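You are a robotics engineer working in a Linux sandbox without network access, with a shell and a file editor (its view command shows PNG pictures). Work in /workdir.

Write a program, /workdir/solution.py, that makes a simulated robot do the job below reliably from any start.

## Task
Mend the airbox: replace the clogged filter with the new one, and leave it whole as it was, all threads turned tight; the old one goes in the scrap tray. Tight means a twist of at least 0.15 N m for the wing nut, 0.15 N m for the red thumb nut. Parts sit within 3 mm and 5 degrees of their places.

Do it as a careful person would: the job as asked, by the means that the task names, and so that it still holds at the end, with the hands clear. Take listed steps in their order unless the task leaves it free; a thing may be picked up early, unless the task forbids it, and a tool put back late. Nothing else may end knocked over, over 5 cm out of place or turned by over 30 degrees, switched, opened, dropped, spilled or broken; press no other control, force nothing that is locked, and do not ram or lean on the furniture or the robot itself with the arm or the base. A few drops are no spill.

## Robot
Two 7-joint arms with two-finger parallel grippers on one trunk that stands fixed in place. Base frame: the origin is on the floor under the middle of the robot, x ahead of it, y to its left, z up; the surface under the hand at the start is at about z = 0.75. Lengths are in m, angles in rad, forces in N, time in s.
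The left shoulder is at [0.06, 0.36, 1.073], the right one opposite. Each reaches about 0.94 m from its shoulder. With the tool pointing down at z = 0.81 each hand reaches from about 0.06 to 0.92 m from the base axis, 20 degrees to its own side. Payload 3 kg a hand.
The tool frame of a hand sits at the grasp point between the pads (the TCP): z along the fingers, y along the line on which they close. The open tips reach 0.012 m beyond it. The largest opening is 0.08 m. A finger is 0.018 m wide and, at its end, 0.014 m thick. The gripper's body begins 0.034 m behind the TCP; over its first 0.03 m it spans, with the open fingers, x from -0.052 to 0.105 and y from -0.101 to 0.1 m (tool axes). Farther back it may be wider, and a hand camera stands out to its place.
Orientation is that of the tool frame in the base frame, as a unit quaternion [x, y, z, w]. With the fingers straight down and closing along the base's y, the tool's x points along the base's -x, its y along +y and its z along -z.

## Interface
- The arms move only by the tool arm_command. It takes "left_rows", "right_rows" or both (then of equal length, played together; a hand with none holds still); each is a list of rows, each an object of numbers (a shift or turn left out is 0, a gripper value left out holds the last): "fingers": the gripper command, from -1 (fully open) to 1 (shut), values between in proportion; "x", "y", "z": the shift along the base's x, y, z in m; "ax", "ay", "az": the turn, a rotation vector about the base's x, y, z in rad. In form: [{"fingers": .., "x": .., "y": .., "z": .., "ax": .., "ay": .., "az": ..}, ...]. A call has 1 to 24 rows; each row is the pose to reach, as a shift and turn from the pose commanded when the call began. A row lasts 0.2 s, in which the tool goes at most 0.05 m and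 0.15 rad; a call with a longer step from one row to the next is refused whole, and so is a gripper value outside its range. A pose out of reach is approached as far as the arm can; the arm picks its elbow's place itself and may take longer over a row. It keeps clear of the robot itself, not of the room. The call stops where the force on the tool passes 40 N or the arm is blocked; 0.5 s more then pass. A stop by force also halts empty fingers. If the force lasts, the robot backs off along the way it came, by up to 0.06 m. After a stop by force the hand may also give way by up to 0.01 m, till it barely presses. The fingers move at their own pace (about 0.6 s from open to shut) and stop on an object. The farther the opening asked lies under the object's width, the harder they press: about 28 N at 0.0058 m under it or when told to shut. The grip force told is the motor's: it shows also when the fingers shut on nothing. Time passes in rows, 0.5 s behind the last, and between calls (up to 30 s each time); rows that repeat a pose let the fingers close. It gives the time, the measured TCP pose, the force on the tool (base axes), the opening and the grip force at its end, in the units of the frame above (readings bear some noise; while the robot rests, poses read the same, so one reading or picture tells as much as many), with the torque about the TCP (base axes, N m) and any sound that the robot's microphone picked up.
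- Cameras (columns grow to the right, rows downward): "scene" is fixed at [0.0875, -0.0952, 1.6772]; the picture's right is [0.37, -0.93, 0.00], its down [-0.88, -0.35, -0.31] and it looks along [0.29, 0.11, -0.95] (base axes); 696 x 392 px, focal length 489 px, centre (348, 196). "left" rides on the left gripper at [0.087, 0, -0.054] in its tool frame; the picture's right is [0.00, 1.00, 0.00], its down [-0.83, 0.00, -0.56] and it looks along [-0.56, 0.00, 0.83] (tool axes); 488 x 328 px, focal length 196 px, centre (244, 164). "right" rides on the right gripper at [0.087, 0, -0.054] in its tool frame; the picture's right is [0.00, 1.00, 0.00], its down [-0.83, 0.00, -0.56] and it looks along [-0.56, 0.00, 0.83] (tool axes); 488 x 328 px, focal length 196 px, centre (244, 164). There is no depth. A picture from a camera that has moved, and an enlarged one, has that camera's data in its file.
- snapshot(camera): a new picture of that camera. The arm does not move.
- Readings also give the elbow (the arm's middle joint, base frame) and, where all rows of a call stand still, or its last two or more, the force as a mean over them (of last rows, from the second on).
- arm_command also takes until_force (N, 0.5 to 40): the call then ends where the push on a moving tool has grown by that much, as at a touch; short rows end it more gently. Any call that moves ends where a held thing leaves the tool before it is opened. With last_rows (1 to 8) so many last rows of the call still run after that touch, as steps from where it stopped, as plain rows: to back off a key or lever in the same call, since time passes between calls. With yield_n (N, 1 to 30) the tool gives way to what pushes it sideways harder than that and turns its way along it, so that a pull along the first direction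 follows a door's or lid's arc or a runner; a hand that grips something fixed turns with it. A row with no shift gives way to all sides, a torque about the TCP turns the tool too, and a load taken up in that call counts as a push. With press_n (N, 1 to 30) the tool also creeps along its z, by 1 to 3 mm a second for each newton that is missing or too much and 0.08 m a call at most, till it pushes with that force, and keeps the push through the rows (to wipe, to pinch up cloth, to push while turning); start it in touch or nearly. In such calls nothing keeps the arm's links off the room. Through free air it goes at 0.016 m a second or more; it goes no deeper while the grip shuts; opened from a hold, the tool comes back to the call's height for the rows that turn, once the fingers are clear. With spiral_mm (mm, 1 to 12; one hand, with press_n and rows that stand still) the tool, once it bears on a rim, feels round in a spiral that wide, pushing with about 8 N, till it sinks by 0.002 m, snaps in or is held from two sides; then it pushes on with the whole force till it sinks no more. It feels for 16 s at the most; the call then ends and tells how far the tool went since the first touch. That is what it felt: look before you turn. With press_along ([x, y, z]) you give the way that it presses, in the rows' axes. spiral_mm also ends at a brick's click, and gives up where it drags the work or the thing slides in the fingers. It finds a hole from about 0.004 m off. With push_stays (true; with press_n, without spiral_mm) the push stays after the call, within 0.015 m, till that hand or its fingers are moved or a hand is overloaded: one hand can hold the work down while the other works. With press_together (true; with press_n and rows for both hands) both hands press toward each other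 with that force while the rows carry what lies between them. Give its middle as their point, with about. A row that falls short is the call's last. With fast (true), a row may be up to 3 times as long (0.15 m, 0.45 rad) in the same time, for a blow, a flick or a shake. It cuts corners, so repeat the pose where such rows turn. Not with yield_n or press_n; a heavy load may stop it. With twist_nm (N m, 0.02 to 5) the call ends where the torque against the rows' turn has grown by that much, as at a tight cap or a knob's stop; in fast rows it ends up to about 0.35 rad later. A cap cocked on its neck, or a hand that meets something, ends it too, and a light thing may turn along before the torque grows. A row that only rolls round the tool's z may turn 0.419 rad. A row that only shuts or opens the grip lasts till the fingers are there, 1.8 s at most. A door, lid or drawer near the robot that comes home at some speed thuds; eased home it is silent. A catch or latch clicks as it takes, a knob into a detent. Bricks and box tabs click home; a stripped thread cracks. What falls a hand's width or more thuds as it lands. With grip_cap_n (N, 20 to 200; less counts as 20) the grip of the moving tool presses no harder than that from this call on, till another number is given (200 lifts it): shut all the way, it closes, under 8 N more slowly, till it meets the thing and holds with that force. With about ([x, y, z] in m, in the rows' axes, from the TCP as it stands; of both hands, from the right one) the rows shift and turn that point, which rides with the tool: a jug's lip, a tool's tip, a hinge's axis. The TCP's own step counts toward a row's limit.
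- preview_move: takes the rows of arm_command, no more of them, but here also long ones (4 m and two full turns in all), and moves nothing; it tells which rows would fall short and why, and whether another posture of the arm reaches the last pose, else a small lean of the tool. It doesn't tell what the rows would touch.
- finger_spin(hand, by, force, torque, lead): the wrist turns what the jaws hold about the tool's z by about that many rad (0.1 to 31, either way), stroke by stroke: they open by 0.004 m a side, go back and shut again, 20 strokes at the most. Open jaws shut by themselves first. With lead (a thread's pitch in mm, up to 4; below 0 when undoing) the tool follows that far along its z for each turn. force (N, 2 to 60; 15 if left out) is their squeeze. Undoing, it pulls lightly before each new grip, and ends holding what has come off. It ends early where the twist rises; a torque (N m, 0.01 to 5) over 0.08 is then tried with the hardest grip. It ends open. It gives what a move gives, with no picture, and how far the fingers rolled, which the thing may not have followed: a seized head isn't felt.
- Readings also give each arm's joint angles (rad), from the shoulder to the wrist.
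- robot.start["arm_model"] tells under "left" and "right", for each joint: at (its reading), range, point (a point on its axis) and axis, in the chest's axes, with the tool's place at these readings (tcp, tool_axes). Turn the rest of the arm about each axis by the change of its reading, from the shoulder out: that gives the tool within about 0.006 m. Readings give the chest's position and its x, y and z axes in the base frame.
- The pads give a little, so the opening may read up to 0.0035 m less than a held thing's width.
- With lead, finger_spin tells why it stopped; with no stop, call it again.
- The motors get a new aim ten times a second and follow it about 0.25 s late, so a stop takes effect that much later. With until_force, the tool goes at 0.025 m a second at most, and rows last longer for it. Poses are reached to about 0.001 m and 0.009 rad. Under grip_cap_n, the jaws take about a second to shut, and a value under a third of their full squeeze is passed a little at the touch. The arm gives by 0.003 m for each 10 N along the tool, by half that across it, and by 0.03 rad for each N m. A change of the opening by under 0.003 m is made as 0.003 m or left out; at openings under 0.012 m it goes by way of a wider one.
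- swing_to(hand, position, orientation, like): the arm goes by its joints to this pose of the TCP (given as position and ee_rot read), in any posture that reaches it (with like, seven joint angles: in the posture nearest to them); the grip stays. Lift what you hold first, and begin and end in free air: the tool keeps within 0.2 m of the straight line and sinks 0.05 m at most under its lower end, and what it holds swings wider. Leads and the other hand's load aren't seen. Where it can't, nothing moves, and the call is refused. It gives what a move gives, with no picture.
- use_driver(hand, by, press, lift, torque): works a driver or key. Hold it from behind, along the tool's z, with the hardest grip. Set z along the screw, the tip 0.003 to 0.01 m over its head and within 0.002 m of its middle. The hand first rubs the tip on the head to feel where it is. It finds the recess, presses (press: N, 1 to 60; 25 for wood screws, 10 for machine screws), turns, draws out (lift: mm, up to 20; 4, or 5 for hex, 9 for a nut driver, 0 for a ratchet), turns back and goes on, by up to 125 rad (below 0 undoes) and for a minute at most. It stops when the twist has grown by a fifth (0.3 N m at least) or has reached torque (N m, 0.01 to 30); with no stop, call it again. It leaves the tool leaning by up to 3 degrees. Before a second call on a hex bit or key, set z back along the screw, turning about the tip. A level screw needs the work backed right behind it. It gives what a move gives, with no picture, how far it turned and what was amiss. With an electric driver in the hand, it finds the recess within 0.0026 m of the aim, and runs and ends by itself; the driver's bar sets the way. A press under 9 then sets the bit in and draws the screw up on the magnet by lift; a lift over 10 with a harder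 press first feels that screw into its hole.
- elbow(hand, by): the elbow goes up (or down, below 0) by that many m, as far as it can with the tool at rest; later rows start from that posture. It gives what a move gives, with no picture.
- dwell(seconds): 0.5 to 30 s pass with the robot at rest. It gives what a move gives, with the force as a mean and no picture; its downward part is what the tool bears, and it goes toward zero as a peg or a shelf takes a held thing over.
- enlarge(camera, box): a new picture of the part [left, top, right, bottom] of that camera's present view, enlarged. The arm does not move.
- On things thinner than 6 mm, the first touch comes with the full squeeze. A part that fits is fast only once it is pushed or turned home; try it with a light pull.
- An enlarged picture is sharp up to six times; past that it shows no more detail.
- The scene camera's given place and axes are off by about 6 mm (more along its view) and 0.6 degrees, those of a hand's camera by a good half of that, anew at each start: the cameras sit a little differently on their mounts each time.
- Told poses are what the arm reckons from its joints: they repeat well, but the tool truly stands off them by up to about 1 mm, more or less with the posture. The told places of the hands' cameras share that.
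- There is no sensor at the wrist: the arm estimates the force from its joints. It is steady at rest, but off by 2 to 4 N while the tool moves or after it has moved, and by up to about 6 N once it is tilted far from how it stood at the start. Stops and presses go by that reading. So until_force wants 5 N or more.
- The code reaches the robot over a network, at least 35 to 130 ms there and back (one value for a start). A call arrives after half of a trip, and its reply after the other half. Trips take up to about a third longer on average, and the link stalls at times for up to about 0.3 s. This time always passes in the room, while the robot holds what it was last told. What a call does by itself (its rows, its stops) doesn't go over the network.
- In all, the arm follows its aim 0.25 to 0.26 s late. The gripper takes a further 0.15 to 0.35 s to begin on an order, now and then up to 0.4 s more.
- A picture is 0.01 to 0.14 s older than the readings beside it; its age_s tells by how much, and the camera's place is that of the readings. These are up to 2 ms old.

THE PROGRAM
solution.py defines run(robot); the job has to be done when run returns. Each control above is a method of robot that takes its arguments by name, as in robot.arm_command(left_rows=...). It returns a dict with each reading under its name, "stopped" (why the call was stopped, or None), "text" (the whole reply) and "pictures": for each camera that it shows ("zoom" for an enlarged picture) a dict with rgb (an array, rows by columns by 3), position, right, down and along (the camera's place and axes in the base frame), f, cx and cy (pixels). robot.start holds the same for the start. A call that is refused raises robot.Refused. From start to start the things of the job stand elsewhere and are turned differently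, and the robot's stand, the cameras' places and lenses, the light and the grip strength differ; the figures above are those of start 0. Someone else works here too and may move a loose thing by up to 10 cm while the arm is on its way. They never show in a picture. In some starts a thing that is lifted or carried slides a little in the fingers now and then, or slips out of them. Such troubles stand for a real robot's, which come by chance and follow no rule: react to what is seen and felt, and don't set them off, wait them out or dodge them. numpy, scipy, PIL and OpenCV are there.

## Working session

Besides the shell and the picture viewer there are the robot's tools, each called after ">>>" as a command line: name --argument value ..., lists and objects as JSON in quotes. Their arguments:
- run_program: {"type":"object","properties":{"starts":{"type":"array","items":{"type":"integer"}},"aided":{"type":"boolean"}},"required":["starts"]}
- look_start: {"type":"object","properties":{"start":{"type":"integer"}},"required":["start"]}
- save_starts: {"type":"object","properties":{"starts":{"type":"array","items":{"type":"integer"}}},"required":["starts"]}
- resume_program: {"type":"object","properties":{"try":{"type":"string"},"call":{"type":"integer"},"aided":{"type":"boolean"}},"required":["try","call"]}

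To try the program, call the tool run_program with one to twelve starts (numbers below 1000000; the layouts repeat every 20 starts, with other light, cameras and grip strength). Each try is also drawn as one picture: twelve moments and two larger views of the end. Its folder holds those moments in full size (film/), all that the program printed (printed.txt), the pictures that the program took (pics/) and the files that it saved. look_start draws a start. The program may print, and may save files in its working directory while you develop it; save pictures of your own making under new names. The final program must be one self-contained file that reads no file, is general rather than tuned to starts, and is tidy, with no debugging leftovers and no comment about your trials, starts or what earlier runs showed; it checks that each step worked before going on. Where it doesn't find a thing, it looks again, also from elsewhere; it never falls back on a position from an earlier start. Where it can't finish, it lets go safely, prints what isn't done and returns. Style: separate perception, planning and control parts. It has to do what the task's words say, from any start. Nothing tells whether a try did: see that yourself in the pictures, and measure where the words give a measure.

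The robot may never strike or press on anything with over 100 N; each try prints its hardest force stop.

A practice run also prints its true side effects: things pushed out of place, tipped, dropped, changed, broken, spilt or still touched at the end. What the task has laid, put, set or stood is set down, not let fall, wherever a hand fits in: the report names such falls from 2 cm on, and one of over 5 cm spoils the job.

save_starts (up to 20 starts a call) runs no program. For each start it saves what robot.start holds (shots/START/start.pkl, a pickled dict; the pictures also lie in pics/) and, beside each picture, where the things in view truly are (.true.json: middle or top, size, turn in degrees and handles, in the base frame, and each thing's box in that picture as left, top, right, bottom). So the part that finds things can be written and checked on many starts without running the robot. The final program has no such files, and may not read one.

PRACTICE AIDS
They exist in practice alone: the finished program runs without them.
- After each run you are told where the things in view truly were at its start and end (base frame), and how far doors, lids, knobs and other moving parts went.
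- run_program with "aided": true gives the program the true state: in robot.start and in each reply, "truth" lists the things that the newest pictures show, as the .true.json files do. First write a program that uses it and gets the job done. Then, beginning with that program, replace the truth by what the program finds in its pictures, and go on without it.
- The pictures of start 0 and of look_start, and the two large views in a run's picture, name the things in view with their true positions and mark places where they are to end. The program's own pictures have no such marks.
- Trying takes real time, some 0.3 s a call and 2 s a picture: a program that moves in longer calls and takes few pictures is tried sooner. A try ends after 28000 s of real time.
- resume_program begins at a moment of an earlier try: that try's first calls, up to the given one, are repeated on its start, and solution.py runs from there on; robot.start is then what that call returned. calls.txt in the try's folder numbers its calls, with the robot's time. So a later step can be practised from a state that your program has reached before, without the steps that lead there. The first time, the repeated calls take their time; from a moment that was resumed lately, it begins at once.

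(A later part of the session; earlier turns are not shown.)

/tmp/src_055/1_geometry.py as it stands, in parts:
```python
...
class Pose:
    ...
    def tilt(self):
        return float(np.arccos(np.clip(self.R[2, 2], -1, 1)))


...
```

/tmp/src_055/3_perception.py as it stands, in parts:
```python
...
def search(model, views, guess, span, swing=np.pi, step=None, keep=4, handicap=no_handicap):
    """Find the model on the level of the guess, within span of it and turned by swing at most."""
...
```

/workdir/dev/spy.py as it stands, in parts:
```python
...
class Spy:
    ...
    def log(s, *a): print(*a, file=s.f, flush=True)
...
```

>>> run_program --starts '[120,121,122,123,124,125,126,127,128,129,130,131]' --aided true

```text
start 120: the program ran to its end; ended at 1916 s after 1225 calls; force stops 0; side effects: none; picture: runs/055_start120/film.png
truly, at the start (base frame, m): air filter housing middle [0.377, -0.069, 0.795], turned -103.0 degrees; new filter middle [0.349, -0.277, 0.779], turned -87.0 degrees; housing cover middle [0.364, -0.065, 0.836], turned -103.0 degrees; red thumb nut middle [0.382, 0.012, 0.833], turned -103.0 degrees; red thumb nut middle [0.345, -0.143, 0.833], turned -103.0 degrees; scrap tray top [0.348, 0.138, 0.754], turned -95.0 degrees; airbox leaflet middle [0.647, -0.074, 0.883], turned -96.0 degrees; scrap tray middle [0.348, 0.138, 0.765], turned -95.0 degrees
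truly, at the end (base frame, m): air filter housing middle [0.377, -0.068, 0.795], turned -103.0 degrees; new filter middle [0.349, -0.277, 0.779], turned -87.0 degrees; filter end plate middle [0.52, 0.207, 0.757], turned -69.0 degrees; housing cover middle [0.429, -0.393, 0.766], turned 30.0 degrees; wing nut middle [0.407, 0.211, 0.755], turned 150.0 degrees; red thumb nut middle [0.505, -0.227, 0.759], turned 142.0 degrees; red thumb nut middle [0.447, 0.162, 0.759], turned -143.0 degrees; clogged filter middle [0.363, -0.064, 0.783], turned -103.0 degrees; scrap tray top [0.341, 0.132, 0.754], turned -95.0 degrees
Looking for the wing nut.
Looking for the wing nut.
Looking for the right thumb nut.
Looking for the wing nut.
The wing nut has slipped out of the fingers.
Looking for the wing nut.
Stopped: 'NoneType' object is not subscriptable.
Not done: trial; trial.
cpu 417

start 121: the program ran to its end; ended at 599 s after 345 calls; force stops 0; side effects: none; picture: runs/055_start121/film.png
truly, at the start (base frame, m): air filter housing middle [0.394, -0.065, 0.795], turned -104.0 degrees; new filter middle [0.385, -0.295, 0.779], turned -45.0 degrees; housing cover middle [0.38, -0.062, 0.836], turned -104.0 degrees; red thumb nut middle [0.4, 0.016, 0.833], turned -104.0 degrees; red thumb nut middle [0.361, -0.14, 0.833], turned -104.0 degrees; scrap tray top [0.413, 0.193, 0.754], turned -81.0 degrees; airbox leaflet middle [0.656, 0.054, 0.883], turned -86.0 degrees; scrap tray middle [0.413, 0.193, 0.765], turned -81.0 degrees
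truly, at the end (base frame, m): air filter housing middle [0.397, -0.067, 0.795], turned -103.0 degrees; new filter middle [0.385, -0.295, 0.779], turned -45.0 degrees; filter end plate middle [0.383, -0.064, 0.819], turned -103.0 degrees; housing cover middle [0.565, -0.258, 0.766], turned 0.0 degrees; wing nut middle [0.33, -0.587, 0.755], turned -41.0 degrees; red thumb nut middle [0.31, 0.177, 0.759], turned 140.0 degrees; red thumb nut middle [0.52, 0.148, 0.759], turned 140.0 degrees; clogged filter middle [0.383, -0.063, 0.783], turned -103.0 degrees; scrap tray top [0.413, 0.193, 0.754], turned -81.0 degrees
Looking for the wing nut.
Stopped: 'NoneType' object is not subscriptable.
Not done: trial; trial; take off the end plate; trial; trial; trial.
cpu 40

start 122: the program ran to its end; ended at 1594 s after 1087 calls; force stops 0; side effects: none; picture: runs/055_start122/film.png
truly, at the start (base frame, m): air filter housing middle [0.469, -0.102, 0.795], turned -83.0 degrees; new filter middle [0.507, -0.424, 0.779], turned -100.0 degrees; housing cover middle [0.455, -0.103, 0.836], turned -83.0 degrees; red thumb nut middle [0.446, -0.024, 0.833], turned -83.0 degrees; red thumb nut middle [0.464, -0.183, 0.833], turned -83.0 degrees; scrap tray top [0.423, 0.146, 0.754], turned -64.0 degrees; scrap tray middle [0.423, 0.146, 0.765], turned -64.0 degrees; airbox leaflet middle [0.746, -0.084, 0.883], turned -83.0 degrees
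truly, at the end (base frame, m): air filter housing middle [0.468, -0.102, 0.795], turned -82.0 degrees; new filter middle [0.507, -0.424, 0.779], turned -100.0 degrees; filter end plate middle [0.599, -0.289, 0.757], turned -114.0 degrees; housing cover middle [0.374, -0.483, 0.766], turned -75.0 degrees; wing nut middle [0.538, 0.149, 0.767], turned -90.0 degrees; red thumb nut middle [0.403, -0.304, 0.759], turned 46.0 degrees; red thumb nut middle [0.598, 0.148, 0.759], turned 54.0 degrees; clogged filter middle [0.454, -0.103, 0.783], turned -83.0 degrees; scrap tray top [0.423, 0.146, 0.754], turned -64.0 degrees
Looking for the wing nut.
Looking for the wing nut.
Looking for the wing nut.
Looking for the right thumb nut.
Looking for the right thumb nut.
Looking for the wing nut.
Looking for the wing nut.
Looking for the left thumb nut.
The airbox is mended.
cpu 296

start 123: the program ran to its end; ended at 501 s after 262 calls; force stops 0; side effects: none; picture: runs/055_start123/film.png
truly, at the start (base frame, m): air filter housing middle [0.369, 0.045, 0.795], turned -92.0 degrees; new filter middle [0.424, -0.173, 0.779], turned 11.0 degrees; housing cover middle [0.355, 0.045, 0.836], turned -92.0 degrees; red thumb nut middle [0.358, 0.125, 0.833], turned -92.0 degrees; red thumb nut middle [0.352, -0.034, 0.833], turned -92.0 degrees; scrap tray top [0.381, 0.297, 0.754], turned -100.0 degrees; scrap tray middle [0.381, 0.297, 0.765], turned -100.0 degrees; airbox leaflet middle [0.6, 0.126, 0.883], turned -83.0 degrees
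truly, at the end (base frame, m): air filter housing middle [0.37, 0.045, 0.795], turned -90.0 degrees; new filter middle [0.424, -0.173, 0.779], turned 11.0 degrees; filter end plate middle [0.356, 0.045, 0.819], turned -90.0 degrees; housing cover middle [0.399, -0.32, 0.766], turned -15.0 degrees; wing nut middle [0.503, -0.096, 0.758], turned -90.0 degrees; red thumb nut middle [0.534, -0.127, 0.759], turned -158.0 degrees; red thumb nut middle [0.279, 0.324, 0.759], turned 141.0 degrees; clogged filter middle [0.356, 0.045, 0.783], turned -90.0 degrees; scrap tray top [0.381, 0.297, 0.754], turned -100.0 degrees
Stopped: 'NoneType' object is not subscriptable.
Not done: trial; trial; trial; trial; take off the end plate; trial; trial; trial.
cpu 27

start 124: the program ran to its end; ended at 1914 s after 1339 calls; force stops 0; side effects: none; picture: runs/055_start124/film.png
truly, at the start (base frame, m): air filter housing middle [0.531, 0.0, 0.795], turned -102.0 degrees; new filter middle [0.561, -0.269, 0.779], turned 127.0 degrees; housing cover middle [0.517, 0.003, 0.836], turned -102.0 degrees; red thumb nut middle [0.534, 0.081, 0.833], turned -102.0 degrees; red thumb nut middle [0.5, -0.075, 0.833], turned -102.0 degrees; scrap tray top [0.535, 0.227, 0.754], turned -123.0 degrees; scrap tray middle [0.535, 0.227, 0.765], turned -123.0 degrees; airbox leaflet middle [0.816, -0.068, 0.883], turned -85.0 degrees
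truly, at the end (base frame, m): air filter housing middle [0.531, -0.001, 0.795], turned -100.0 degrees; new filter middle [0.561, -0.269, 0.779], turned 127.0 degrees; filter end plate middle [0.67, -0.176, 0.757], turned -90.0 degrees; housing cover middle [0.505, -0.402, 0.766], turned -15.0 degrees; wing nut middle [0.429, -0.178, 0.758], turned -30.0 degrees; red thumb nut middle [0.43, 0.258, 0.759], turned -98.0 degrees; red thumb nut middle [0.445, -0.237, 0.759], turned -36.0 degrees; clogged filter middle [0.517, 0.003, 0.783], turned -100.0 degrees; scrap tray top [0.535, 0.227, 0.754], turned -123.0 degrees; scrap tray middle [0.535, 0.227, 0.765], turned -123.0 degrees
Looking for the wing nut.
Looking for the wing nut.
Looking for the right thumb nut.
Looking for the wing nut.
Looking for the wing nut.
Looking for the left thumb nut.
The airbox is mended.
cpu 337

start 125: the program ran to its end; ended at 1860 s after 1155 calls; force stops 0; side effects: none; picture: runs/055_start125/film.png
truly, at the start (base frame, m): air filter housing middle [0.486, -0.03, 0.795], turned -93.0 degrees; new filter middle [0.572, -0.237, 0.779], turned -133.0 degrees; housing cover middle [0.472, -0.03, 0.836], turned -93.0 degrees; red thumb nut middle [0.476, 0.05, 0.833], turned -93.0 degrees; red thumb nut middle [0.468, -0.11, 0.833], turned -93.0 degrees; scrap tray top [0.502, 0.164, 0.754], turned -84.0 degrees; scrap tray middle [0.502, 0.164, 0.765], turned -84.0 degrees; airbox leaflet middle [0.701, 0.099, 0.883], turned -93.0 degrees
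truly, at the end (base frame, m): air filter housing middle [0.485, -0.028, 0.795], turned -90.0 degrees; new filter middle [0.609, -0.285, 0.779], turned -118.0 degrees; filter end plate middle [0.743, -0.225, 0.757], turned -53.0 degrees; housing cover middle [0.459, -0.405, 0.766], turned -90.0 degrees; wing nut middle [0.578, -0.39, 0.758], turned 150.0 degrees; red thumb nut middle [0.428, -0.225, 0.759], turned -143.0 degrees; red thumb nut middle [0.591, -0.13, 0.759], turned -74.0 degrees; clogged filter middle [0.471, -0.028, 0.783], turned -90.0 degrees; scrap tray top [0.502, 0.164, 0.754], turned -84.0 degrees
Looking for the wing nut.
Looking for the wing nut.
Looking for the wing nut.
Looking for the right thumb nut.
Looking for the wing nut.
The end plate has slipped out of the fingers.
Looking for the end plate.
Looking for the wing nut.
Looking for the left thumb nut.
The airbox is mended.
cpu 378

start 126: the program ran to its end; ended at 1095 s after 711 calls; force stops 0; side effects: ab wing on the floor; picture: runs/055_start126/film.png
truly, at the start (base frame, m): air filter housing middle [0.358, -0.081, 0.795], turned -100.0 degrees; new filter middle [0.355, -0.277, 0.779], turned -106.0 degrees; housing cover middle [0.344, -0.079, 0.836], turned -100.0 degrees; red thumb nut middle [0.359, 0.0, 0.833], turned -100.0 degrees; red thumb nut middle [0.33, -0.157, 0.833], turned -100.0 degrees; airbox leaflet middle [0.607, -0.136, 0.883], turned -93.0 degrees; scrap tray middle [0.391, 0.166, 0.765], turned -86.0 degrees
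truly, at the end (base frame, m): air filter housing middle [0.358, -0.081, 0.795], turned -100.0 degrees; new filter middle [0.355, -0.277, 0.779], turned -106.0 degrees; filter end plate middle [0.52, 0.144, 0.757], turned -120.0 degrees; housing cover middle [0.4, -0.44, 0.766], turned -135.0 degrees; red thumb nut middle [0.43, 0.251, 0.759], turned -129.0 degrees; red thumb nut middle [0.28, 0.22, 0.759], turned 141.0 degrees; clogged filter middle [0.344, -0.078, 0.783], turned -100.0 degrees; scrap tray top [0.391, 0.166, 0.754], turned -86.0 degrees
The wing nut has slipped out of the fingers.
Looking for the wing nut.
Looking for the wing nut.
Looking for the wing nut.
Looking for the right thumb nut.
Looking for the wing nut.
Looking for the wing nut.
Looking for the left thumb nut.
The airbox is mended.
cpu 86

start 127: the program ran to its end; ended at 1258 s after 871 calls; force stops 1, the hardest at 40 N; side effects: none; picture: runs/055_start127/film.png
truly, at the start (base frame, m): air filter housing middle [0.445, -0.007, 0.795], turned -70.0 degrees; new filter middle [0.383, -0.252, 0.779], turned 170.0 degrees; housing cover middle [0.431, -0.012, 0.836], turned -70.0 degrees; red thumb nut middle [0.405, 0.064, 0.833], turned -70.0 degrees; red thumb nut middle [0.458, -0.087, 0.833], turned -70.0 degrees; scrap tray top [0.474, 0.258, 0.754], turned -92.0 degrees; airbox leaflet middle [0.689, 0.116, 0.883], turned -92.0 degrees; scrap tray middle [0.474, 0.258, 0.765], turned -92.0 degrees
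truly, at the end (base frame, m): air filter housing middle [0.444, -0.006, 0.795], turned -68.0 degrees; new filter middle [0.383, -0.252, 0.779], turned 170.0 degrees; filter end plate middle [0.449, -0.352, 0.757], turned 25.0 degrees; housing cover middle [0.57, -0.218, 0.766], turned 0.0 degrees; wing nut middle [0.367, 0.032, 0.759], turned 168.0 degrees; red thumb nut middle [0.333, 0.156, 0.759], turned -139.0 degrees; red thumb nut middle [0.359, 0.233, 0.759], turned 51.0 degrees; clogged filter middle [0.431, -0.011, 0.783], turned -68.0 degrees; scrap tray top [0.474, 0.258, 0.754], turned -92.0 degrees
Looking for the wing nut.
Looking for the wing nut.
Looking for the wing nut.
Looking for the wing nut.
The wing nut has slipped out of the fingers.
Looking for the wing nut.
Looking for the right thumb nut.
Looking for the left thumb nut.
The airbox is mended.
cpu 170

start 128: the program ran to its end; ended at 2066 s after 1355 calls; force stops 1, the hardest at 40 N; side effects: none; picture: runs/055_start128/film.png
truly, at the start (base frame, m): air filter housing middle [0.501, -0.119, 0.795], turned -100.0 degrees; new filter middle [0.567, -0.348, 0.779], turned -44.0 degrees; housing cover middle [0.487, -0.117, 0.836], turned -100.0 degrees; red thumb nut middle [0.501, -0.038, 0.833], turned -100.0 degrees; red thumb nut middle [0.474, -0.195, 0.833], turned -100.0 degrees; scrap tray top [0.48, 0.136, 0.754], turned -76.0 degrees; airbox leaflet middle [0.78, -0.191, 0.883], turned -87.0 degrees; scrap tray middle [0.48, 0.136, 0.765], turned -76.0 degrees
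truly, at the end (base frame, m): air filter housing middle [0.503, -0.119, 0.795], turned -98.0 degrees; new filter middle [0.567, -0.348, 0.779], turned -44.0 degrees; filter end plate middle [0.635, 0.097, 0.757], turned -114.0 degrees; housing cover middle [0.41, -0.368, 0.766], turned -90.0 degrees; wing nut middle [0.545, -0.444, 0.758], turned 16.0 degrees; red thumb nut middle [0.589, 0.158, 0.759], turned 112.0 degrees; red thumb nut middle [0.409, -0.532, 0.759], turned 71.0 degrees; clogged filter middle [0.489, -0.117, 0.783], turned -98.0 degrees; scrap tray top [0.48, 0.136, 0.754], turned -76.0 degrees; scrap tray middle [0.48, 0.136, 0.765], turned -76.0 degrees
Looking for the wing nut.
Looking for the wing nut.
Looking for the right thumb nut.
Looking for the wing nut.
Looking for the wing nut.
Looking for the left thumb nut.
The airbox is mended.
cpu 395

start 129: the program ran to its end; ended at 833 s after 472 calls; force stops 0; side effects: none; picture: runs/055_start129/film.png
truly, at the start (base frame, m): air filter housing middle [0.394, -0.027, 0.795], turned -104.0 degrees; new filter middle [0.366, -0.311, 0.779], turned 11.0 degrees; housing cover middle [0.38, -0.024, 0.836], turned -104.0 degrees; red thumb nut middle [0.399, 0.054, 0.833], turned -104.0 degrees; red thumb nut middle [0.361, -0.101, 0.833], turned -104.0 degrees; scrap tray top [0.364, 0.261, 0.754], turned -86.0 degrees; airbox leaflet middle [0.667, -0.066, 0.883], turned -102.0 degrees; scrap tray middle [0.364, 0.261, 0.765], turned -86.0 degrees
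truly, at the end (base frame, m): air filter housing middle [0.394, -0.026, 0.795], turned -102.0 degrees; new filter middle [0.366, -0.311, 0.779], turned 11.0 degrees; filter end plate middle [0.38, -0.023, 0.819], turned -102.0 degrees; housing cover middle [0.521, 0.187, 0.766], turned -105.0 degrees; wing nut middle [0.459, -0.352, 0.758], turned -28.0 degrees; red thumb nut middle [0.507, -0.202, 0.759], turned 140.0 degrees; red thumb nut middle [0.505, -0.262, 0.759], turned 142.0 degrees; clogged filter middle [0.38, -0.023, 0.783], turned -102.0 degrees; scrap tray top [0.364, 0.261, 0.754], turned -86.0 degrees
Looking for the wing nut.
Stopped: 'NoneType' object is not subscriptable.
Not done: trial; trial; trial; take off the end plate; trial; trial; trial.
cpu 111

start 130: the program ran to its end; ended at 1511 s after 1008 calls; force stops 0; side effects: none; picture: runs/055_start130/film.png
truly, at the start (base frame, m): air filter housing middle [0.374, -0.01, 0.795], turned -98.0 degrees; new filter middle [0.393, -0.202, 0.779], turned 155.0 degrees; housing cover middle [0.36, -0.009, 0.836], turned -98.0 degrees; red thumb nut middle [0.371, 0.071, 0.833], turned -98.0 degrees; red thumb nut middle [0.35, -0.088, 0.833], turned -98.0 degrees; scrap tray top [0.43, 0.308, 0.754], turned -99.0 degrees; scrap tray middle [0.43, 0.308, 0.765], turned -99.0 degrees; airbox leaflet middle [0.616, -0.027, 0.883], turned -91.0 degrees
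truly, at the end (base frame, m): air filter housing middle [0.374, -0.011, 0.795], turned -96.0 degrees; new filter middle [0.393, -0.202, 0.779], turned 155.0 degrees; filter end plate middle [0.307, 0.222, 0.757], turned -19.0 degrees; housing cover middle [0.398, -0.346, 0.766], turned 0.0 degrees; wing nut middle [0.413, 0.192, 0.758], turned 180.0 degrees; red thumb nut middle [0.307, 0.327, 0.759], turned 137.0 degrees; red thumb nut middle [0.506, 0.192, 0.759], turned 67.0 degrees; clogged filter middle [0.36, -0.009, 0.783], turned -96.0 degrees; scrap tray top [0.43, 0.308, 0.754], turned -99.0 degrees
Looking for the wing nut.
Looking for the wing nut.
Looking for the right thumb nut.
Looking for the right thumb nut.
The wing nut has slipped out of the fingers.
Looking for the wing nut.
Looking for the wing nut.
Stopped: there is no room to put the end plate down.
Not done: trial; trial; trial.
cpu 278

start 131: the program ran to its end; ended at 483 s after 264 calls; force stops 0; side effects: none; picture: runs/055_start131/film.png
truly, at the start (base frame, m): air filter housing middle [0.482, 0.052, 0.795], turned -90.0 degrees; new filter middle [0.55, -0.203, 0.779], turned -144.0 degrees; housing cover middle [0.468, 0.051, 0.836], turned -90.0 degrees; red thumb nut middle [0.467, 0.131, 0.833], turned -90.0 degrees; red thumb nut middle [0.468, -0.029, 0.833], turned -90.0 degrees; scrap tray top [0.447, 0.28, 0.754], turned -106.0 degrees; airbox leaflet middle [0.775, 0.01, 0.883], turned -102.0 degrees; scrap tray middle [0.447, 0.28, 0.765], turned -106.0 degrees
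truly, at the end (base frame, m): air filter housing middle [0.481, 0.049, 0.795], turned -87.0 degrees; new filter middle [0.55, -0.203, 0.779], turned -144.0 degrees; filter end plate middle [0.467, 0.048, 0.819], turned -87.0 degrees; housing cover middle [0.41, -0.203, 0.766], turned -89.0 degrees; wing nut middle [0.484, -0.354, 0.758], turned -60.0 degrees; red thumb nut middle [0.65, 0.097, 0.759], turned 147.0 degrees; red thumb nut middle [0.514, -0.337, 0.759], turned -157.0 degrees; clogged filter middle [0.467, 0.049, 0.783], turned -87.0 degrees; scrap tray top [0.447, 0.28, 0.754], turned -106.0 degrees
Stopped: 'NoneType' object is not subscriptable.
Not done: trial; trial; trial; trial; take off the end plate; trial; trial; trial.
cpu 28
```

```bash
cd /workdir && cat > dev/trials.py <<'EOF'
import glob,re,sys
for f in sorted(glob.glob(f'runs/{sys.argv[1]}_start*/log.txt')):
    out=None; print(f[5:-8],end='')
    for l in open(f):
        k=l.split(' ')[0]
        if k=='TRIAL': out=1; print('\n  ',l[6:].strip()[:9],end=': ')
        if not out: continue
        c=re.search(r' c(\d+)',l); c=c and c[1]
        T=re.search(r'T\(\[(.*?)\], \S+ (\d+)\)',l); T=T and f'({T[1].replace(" ","")} t{T[2]})'
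        if k=='THROWN': print(f'THROWN c{c}',T,end=' ')
        elif k=='RESULT': print('=>',re.search(r'(\d+) T',l)[1]+'s',T,end=' ')
        elif k=='SLIPPED': print(f'SLIP c{c}',T,end=' ')
        elif k=='HUNT': print('H',end=' ')
        elif k in('grip','rim','pinch'): print(k[0]+l.strip().split(', ')[-1][:-1],end=' ')
        elif k=='down': m=re.search(r'(\S+) \[.*, (\S+)\] (\S+)',l); print(f'd{float(m[2]):.2f}/{float(m[3]):.2f}/{float(m[1])*1000:.0f}',end=' ')
        elif k=='examined': m=re.search(r'tilt(\d+) (\S+) .* (\S+)$',l); print(f'e{m[1]}:{np.degrees(float(m[2])):.0f}:{float(m[3]):.2f}' if m and (np:=__import__("numpy")) else 'e?',end=' ')
        elif k in('FAILED','MAKE','no','TROUBLE'): print(l.strip()[:70],end=' ')
        elif 'passed its limit' in l: print(f'!FORCE c{c}',end=' ')
    print()
EOF
python3 dev/trials.py 055 | cut -c1-520
```

```text
055_start120
   0 wing nu: g0.0 THROWN c269 (0.379,-0.516,0.755 t121) H e121:121:0.78 g0.2 d-0.00/2.08/1 e90:92:0.82 g-0.4 d0.87/0.33/2 e0:1:0.77 e0:1:0.77 g0.0 d0.00/0.01/-0 => 195s (0.414,0.223,0.758 t0) 
   1 wing nu: g0.0 THROWN c443 (0.5,0.097,0.755 t121) H e121:121:0.80 g0.0 d0.56/1.55/3 e121:118:0.62 e121:118:0.62 g-0.4 d0.12/1.55/0 e90:90:0.77 g-0.4 d0.87/0.30/-0 e0:0:0.73 => 209s (0.374,0.25,0.758 t0) 
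   2 right t: g0.0 THROWN c635 (0.514,0.204,0.761 t83) H e83:85:0.73 g0.6 d-0.57/0.31/-0 e0:1:0.77 => 65s (0.447,0.162,0.759 t0) 
   3 wing nu: g0.0 THROWN c735 (0.423,0.244,0.756 t90) H e90:88:0.81 g-0.58 SLIP c811 (0.395,0.285,0.756 t90) H e90:91:0.69 g0.2 d0.17/1.55/0 e121:120:0.79 g-0.4 d0.14/1.55/0 e121:123:0.81 g-0.4 d0.19/1.55/-1 e121:123:0.80 g-0.4 d0.20/1.55/-2 e121:123:0.81 g-0.4 d0.20/1.51/-0 e121:121:0.81 g-0.4 d0.16/1.55/-1 e121:123:0.81 g-0.4 d0.20/1.50/-0 e121:122:0.80 g-0.4 d0.18/1.55/-1 e121:122:0.81 g-0.4 d0.18/1.55/-1 e121:123:0.81 FAILED Failure('the wing nut could not be put in its place') ion.py",  g0.0 d0.00/0.00/-0 
   plate: g0.0 d0.00/0.00/-0 g0.0 d-0.00/0.01/-1 no leaning grip 
   4 wing nu: g-0.4 TROUBLE c1200 Traceback (most recent call last): d0.19/1.55/-2 e121:124:0.80 
055_start121
   0 wing nu: g0.0 THROWN c274 (0.33,-0.587,0.755 t121) H e121:121:0.80 FAILED Blocked() le "solution.py", line 2304, in carry 
   1 wing nu: FAILED Blocked() le "solution.py", line 2304, in carry 
   2 right t: g0.0 TROUBLE c331 Traceback (most recent call last): d-0.00/0.00/0 
055_start122
   0 wing nu: g0.0 THROWN c249 (0.595,0.063,0.755 t121) H e121:122:0.61 g-0.4 d0.18/1.55/-1 e121:119:0.77 g-0.4 d0.14/1.55/-1 e121:120:0.77 g-0.4 d0.15/1.55/-1 e90:88:0.81 g-0.4 H e90:90:0.32 e90:101:0.30 FAILED Lost('the wing nut was not found') ^^^^^^ 
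   1 wing nu: g-0.4 H e90:89:0.33 e90:89:0.32 e90:88:0.29 FAILED Lost('the wing nut was not found') Traceback (most recent call  
   2 right t: H e83:84:0.71 g0.4 THROWN c579 (0.586,-0.4,0.761 t83) H e83:85:0.68 g0.2 d0.00/1.28/-1 e62:62:0.75 g0.4 d-0.58/0.19/-1 e0:5:0.73 g-0.4 d-0.39/0.00/0 e0:1:0.74 g-0.2 d-0.20/0.00/-1 => 226s (0.598,0.148,0.759 t0) 
   3 wing nu: g-0.4 H e90:88:0.30 e90:84:0.31 e90:91:0.32 FAILED Lost('the wing nut was not found') Traceback (most recent call  g0.0 d-0.00/0.00/-0 
   plate: g0.0 d0.00/0.00/-1 g0.0 d0.00/0.00/-0 no leaning grip 
   4 wing nu: g-0.4 H e90:96:0.35 e90:91:0.30 e? FAILED Lost('the wing nut was not found') Traceback (most recent call  
   5 left th: g0.0 THROWN c1039 (0.376,-0.308,0.759 t0) H e0:4:0.77 g0.0 d-0.00/0.00/1 => 22s (0.403,-0.304,0.759 t0) 
055_start123
   0 wing nu: g0.0 TROUBLE c248 Traceback (most recent call last): d-0.00/0.00/-0 
055_start124
   0 wing nu: g0.0 THROWN c271 (0.655,-0.073,0.755 t121) H e121:120:0.59 e121:119:0.58 g0.0 d0.44/2.00/0 e0:1:0.78 g0.2 d0.20/0.01/-0 => 145s (0.67,-0.088,0.758 t0) 
   1 wing nu: g0.2 THROWN c396 (0.414,-0.207,0.758 t0) H e0:1:0.85 => 0s (0.414,-0.207,0.758 t0) 
   2 right t: g0.0 THROWN c441 (0.694,-0.284,0.761 t83) H e83:87:0.70 g-0.4 d0.88/0.23/-1 e0:2:0.68 g0.0 d0.00/0.00/0 => 93s (0.445,-0.237,0.759 t0) 
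   3 wing nu: g0.0 THROWN c564 (0.664,-0.184,0.755 t121) H e121:122:0.82 g-0.2 d0.39/1.55/1 e121:117:0.79 g0.88 d-0.58/0.58/3 e0:1:0.81 g0.6 d0.60/0.01/0 e0:1:0.85 g0.4 d0.40/0.01/-0 e0:0:0.79 g0.4 d0.40/0.02/0 e0:0:0.81 g0.4 d0.40/0.00/-0 e0:0:0.80 g0.4 d0.39/0.01/-0 e0:1:0.80 g0.4 d0.40/0.00/-0 e0:1:0.80 g0.4 d0.40/0.01/-0 e0:0:0.79 g0.4 d0.40/0.02/-0 e0:0:0.81 FAILED Failure('the wing nut could not be put in its place') ion.py",  g0.0 d-0.00/0.00/-1 
   plate: g0.0 d0.00/0.00/-1 g0.0 d0.00/0.01/-1 no leaning grip 
   4 wing nu: g0.4 THROWN c1082 (0.475,-0.268,0.758 t0) H e0:1:0.84 g0.0 d-0.00/0.00/0 => 34s (0.429,-0.178,0.758 t0) 
   5 left th: g0.0 THROWN c1160 (0.49,-0.163,0.761 t83) H e83:83:0.73 g0.0 d0.00/1.45/0 e83:84:0.72 g0.0 d0.44/1.03/-0 e83:86:0.80 g-0.4 d0.88/0.22/-0 e0:3:0.79 => 191s (0.43,0.258,0.759 t0) 
055_start125
   0 wing nu: g0.0 THROWN c268 (0.701,-0.326,0.755 t121) H e121:122:0.61 g0.4 d0.00/2.53/0 e121:122:0.82 g-0.4 d0.18/1.55/-1 e121:123:0.82 g-0.4 d0.19/1.55/-1 e121:123:0.81 g-0.4 d0.20/1.55/-1 e121:122:0.82 g-0.4 d0.18/1.55/-1 e121:122:0.82 g-0.4 d0.17/1.55/-1 e121:122:0.81 g-0.4 d0.18/1.55/-1 e121:123:0.82 g-0.4 d0.21/1.54/-2 e121:123:0.82 g-0.4 d0.19/1.55/-1 e121:123:0.82 g-0.4 d0.20/1.55/-1 e121:123:0.82 FAILED Failure('the wing nut could not be put in its place') ion.py",  
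   1 wing nu: g-0.4 THROWN c709 (0.629,-0.239,0.758 t0) H e0:2:0.76 g0.4 H e0:3:0.68 g-0.2 d-0.20/0.00/-2 e0:2:0.72 => 116s (0.485,-0.257,0.758 t0) 
   2 right t: g0.0 THROWN c834 (0.591,-0.13,0.759 t180) H e180:179:0.78 MAKE ROOM c856 new filter g0.0 d-0.00/0.00/0 MAKE ROOM c878 new filter g0.0 d-0.00/0.00/-0 MAKE ROOM c896 new filter g0.0 d-0.00/0.00/0 MAKE ROOM c915 new filter g0.0 d0.00/0.00/-0 FAILED Failure('the right thumb nut lies where the hand cannot get at  
   3 wing nu: g0.4 THROWN c958 (0.458,-0.253,0.758 t0) H e0:2:0.71 => 0s (0.458,-0.253,0.758 t0) g0.0 d-0.00/0.01/-0 
   plate: g0.0 d0.00/0.00/-1 g0.0 SLIP c1035 (0.743,-0.224,0.757 t0) H e0:1:0.81 g0.0 d-0.00/0.00/0 no leaning grip 
   4 wing nu: g0.0 THROWN c1093 (0.578,-0.39,0.758 t0) H e0:0:0.68 => 0s (0.578,-0.39,0.758 t0) 
   5 left th: g0.0 THROWN c1134 (0.428,-0.225,0.759 t0) H e0:2:0.79 => 0s (0.428,-0.225,0.759 t0) 
055_start126
   0 wing nu: g0.0 SLIP c253 (0.265,0.211,0.756 t90) H e90:92:0.82 g-0.4 THROWN c314 (1.039,0.77,0.01 t9) H e0:94:0.07 FAILED Lost('the wing nut was not found') art, throw); t = SPY.t 
   1 wing nu: H e? FAILED Lost('the wing nut was not found') Traceback (most recent call  
   2 right t: g0.0 THROWN c460 (0.28,0.22,0.759 t0) H e0:0:0.79 => 0s (0.28,0.22,0.759 t0) 
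   3 wing nu: H e? FAILED Lost('the wing nut was not found') Traceback (most recent call  g0.0 d0.00/0.00/-0 
   plate: g0.0 d-0.00/0.00/-0 g0.0 d0.00/0.00/0 no leaning grip 
   4 wing nu: H e? e? FAILED Lost('the wing nut was not found') Traceback (most recent call  
   5 left th: g0.0 THROWN c684 (0.43,0.251,0.759 t0) H e0:7:0.73 => 0s (0.43,0.251,0.759 t0) 
055_start127
   0 wing nu: g0.0 THROWN c259 (0.381,-0.399,0.756 t90) H e90:89:0.82 g0.0 !FORCE c286 H e121:121:0.81 g0.0 H e180:4:0.64 g0.0 d-0.00/0.00/-1 => 116s (0.574,0.188,0.758 t180) 
   1 wing nu: g0.0 THROWN c371 (0.511,-0.334,0.756 t90) H e90:90:0.79 g-0.2 SLIP c417 (0.367,0.032,0.759 t121) H e121:95:0.35 e121:123:0.19 e121:79:0.10 e? FAILED Lost('the wing nut was not found') nds_free(w, part): h.set_asi 
   2 right t: g0.0 THROWN c539 (0.422,-0.308,0.761 t62) H e62:62:0.71 g-0.2 d0.87/0.00/0 e0:2:0.79 g0.2 d0.20/0.00/0 => 90s (0.359,0.233,0.759 t0) 
   3 wing nu: FAILED Lost('the wing nut lies in the box, where the fingers do not ge g0.0 d0.00/0.00/-1 
   plate: g0.0 d0.00/0.00/-0 g0.0 d-0.00/0.00/0 no leaning grip 
   4 wing nu: FAILED Lost('the wing nut lies in the box, where the fingers do not ge 
   5 left th: g0.0 THROWN c741 (0.43,-0.415,0.761 t83) H e83:83:0.75 g0.2 d-0.00/1.65/0 e62:62:0.80 g-0.58 d0.50/0.00/-0 e0:1:0.77 => 122s (0.333,0.156,0.759 t0) 
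055_start128
   0 wing nu: g0.0 THROWN c268 (0.649,0.047,0.756 t90) H e90:91:0.70 g0.0 d0.00/1.54/-1 e90:88:0.75 g-0.4 d0.88/0.25/-4 e0:1:0.83 g0.4 d0.39/0.02/-0 e0:4:0.63 e0:2:0.83 => 190s (0.589,0.158,0.758 t0) 
   1 wing nu: g0.0 THROWN c446 (0.615,0.092,0.755 t121) H e121:118:0.81 g-0.2 d0.31/1.55/-0 e90:92:0.74 e90:91:0.75 g-0.4 d0.88/0.32/-3 e0:1:0.82 g0.4 d0.40/0.00/-0 e0:9:0.57 e0:1:0.83 => 237s (0.59,0.157,0.758 t0) 
   2 right t: g0.0 THROWN c663 (0.449,-0.513,0.759 t180) H e180:177:0.79 g-0.58 !FORCE c696 d0.66/2.00/-0 e83:83:0.76 g-0.58 d0.87/0.00/-0 e0:6:0.71 g0.4 d0.40/0.00/-0 e0:2:0.75 => 178s (0.409,-0.532,0.759 t0) 
   3 wing nu: g0.0 THROWN c840 (0.581,-0.493,0.755 t121) H e121:122:0.81 g-0.4 d0.18/1.55/-0 e121:120:0.80 g-0.58 d0.88/0.64/2 e0:1:0.85 g0.4 d0.40/0.00/-1 e0:5:0.64 e0:2:0.83 => 199s (0.59,0.157,0.758 t0) g0.0 d0.00/0.00/-1 
   plate: g0.0 d-0.00/0.00/-0 g0.0 d0.00/0.00/-0 no leaning grip 
   4 wing nu: g0.0 THROWN c1089 (0.64,-0.428,0.758 t0) H e0:3:0.71 g-0.2 d-0.20/0.01/-0 => 53s (0.545,-0.444,0.758 t0) 
   5 left th: g0.0 THROWN c1169 (0.505,-0.555,0.759 t180) H e180:179:0.74 g0.88 d-0.29/1.96/-1 e83:84:0.77 g-0.58 d0.88/0.01/-0 e0:6:0.70 g0.4 d0.40/0.01/-1 e0:3:0.80 => 197s (0.589,0.158,0.759 t0) 
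055_start129
   0 wing nu: g0.0 THROWN c262 (0.504,-0.141,0.756 t90) H e90:90:0.81 g0.2 d-0.09/1.57/1 e90:91:0.84 g0.4 d-0.58/0.61/-0 e0:2:0.72 g0.4 d0.40/0.01/1 e0:1:0.78 g0.2 d0.20/0.00/-0 e0:1:0.77 => 227s (0.476,-0.323,0.758 t0) 
   1 wing nu: g0.0 TROUBLE c448 Traceback (most recent call last): d-0.00/0.00/1 e0:1:0.79 
055_start130
   0 wing nu: g0.0 THROWN c268 (0.352,0.267,0.756 t90) H e90:91:0.78 g0.0 d0.00/1.60/-1 e90:91:0.74 g-0.4 d0.88/0.30/-2 e0:1:0.79 g-0.2 d-0.20/0.00/0 e0:0:0.64 => 196s (0.503,0.148,0.758 t0) 
   1 wing nu: g0.0 THROWN c454 (0.395,0.122,0.758 t0) H e0:2:0.67 g0.4 d0.41/0.01/1 e0:1:0.78 g0.2 d0.19/0.00/0 e0:1:0.78 g0.0 d-0.00/0.00/2 e0:1:0.77 => 130s (0.49,0.133,0.758 t0) 
   2 right t: H e0:1:0.78 g0.0 THROWN c619 (0.239,0.239,0.761 t62) H e62:62:0.12 e62:65:0.10 e62:66:0.73 g0.75 d-0.39/0.00/1 e0:1:0.75 => 51s (0.506,0.192,0.759 t0) 
   3 wing nu: g0.0 SLIP c724 (0.431,0.104,0.758 t0) H e0:1:0.75 e0:1:0.75 g0.6 THROWN c772 (0.401,0.127,0.758 t0) H e0:1:0.73 g0.4 d0.40/0.01/-1 e0:0:0.71 g0.4 d0.40/0.00/-0 e0:1:0.73 g0.4 d0.40/0.00/1 e0:1:0.72 g0.4 d0.40/0.01/0 e0:1:0.71 g0.2 d0.20/0.00/0 => 224s (0.413,0.192,0.758 t0) g0.0 d-0.00/0.00/-0 
   plate: g0.0 FAILED Failure('there is no room to put the end plate down') e, 0.15)] TROUBLE c992 Traceback (most recent call last): d0.00/0.00/-0 
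055_start131
   0 wing nu: g0.0 TROUBLE c250 Traceback (most recent call last): d0.00/0.00/-1 
```

```bash
cd /workdir && wc -l src/*.py
```

```text
    78 src/1_geometry.py
   240 src/2_models.py
   433 src/3_perception.py
   681 src/4_planning.py
   265 src/5_control.py
   906 src/6_job.py
  2603 total
```

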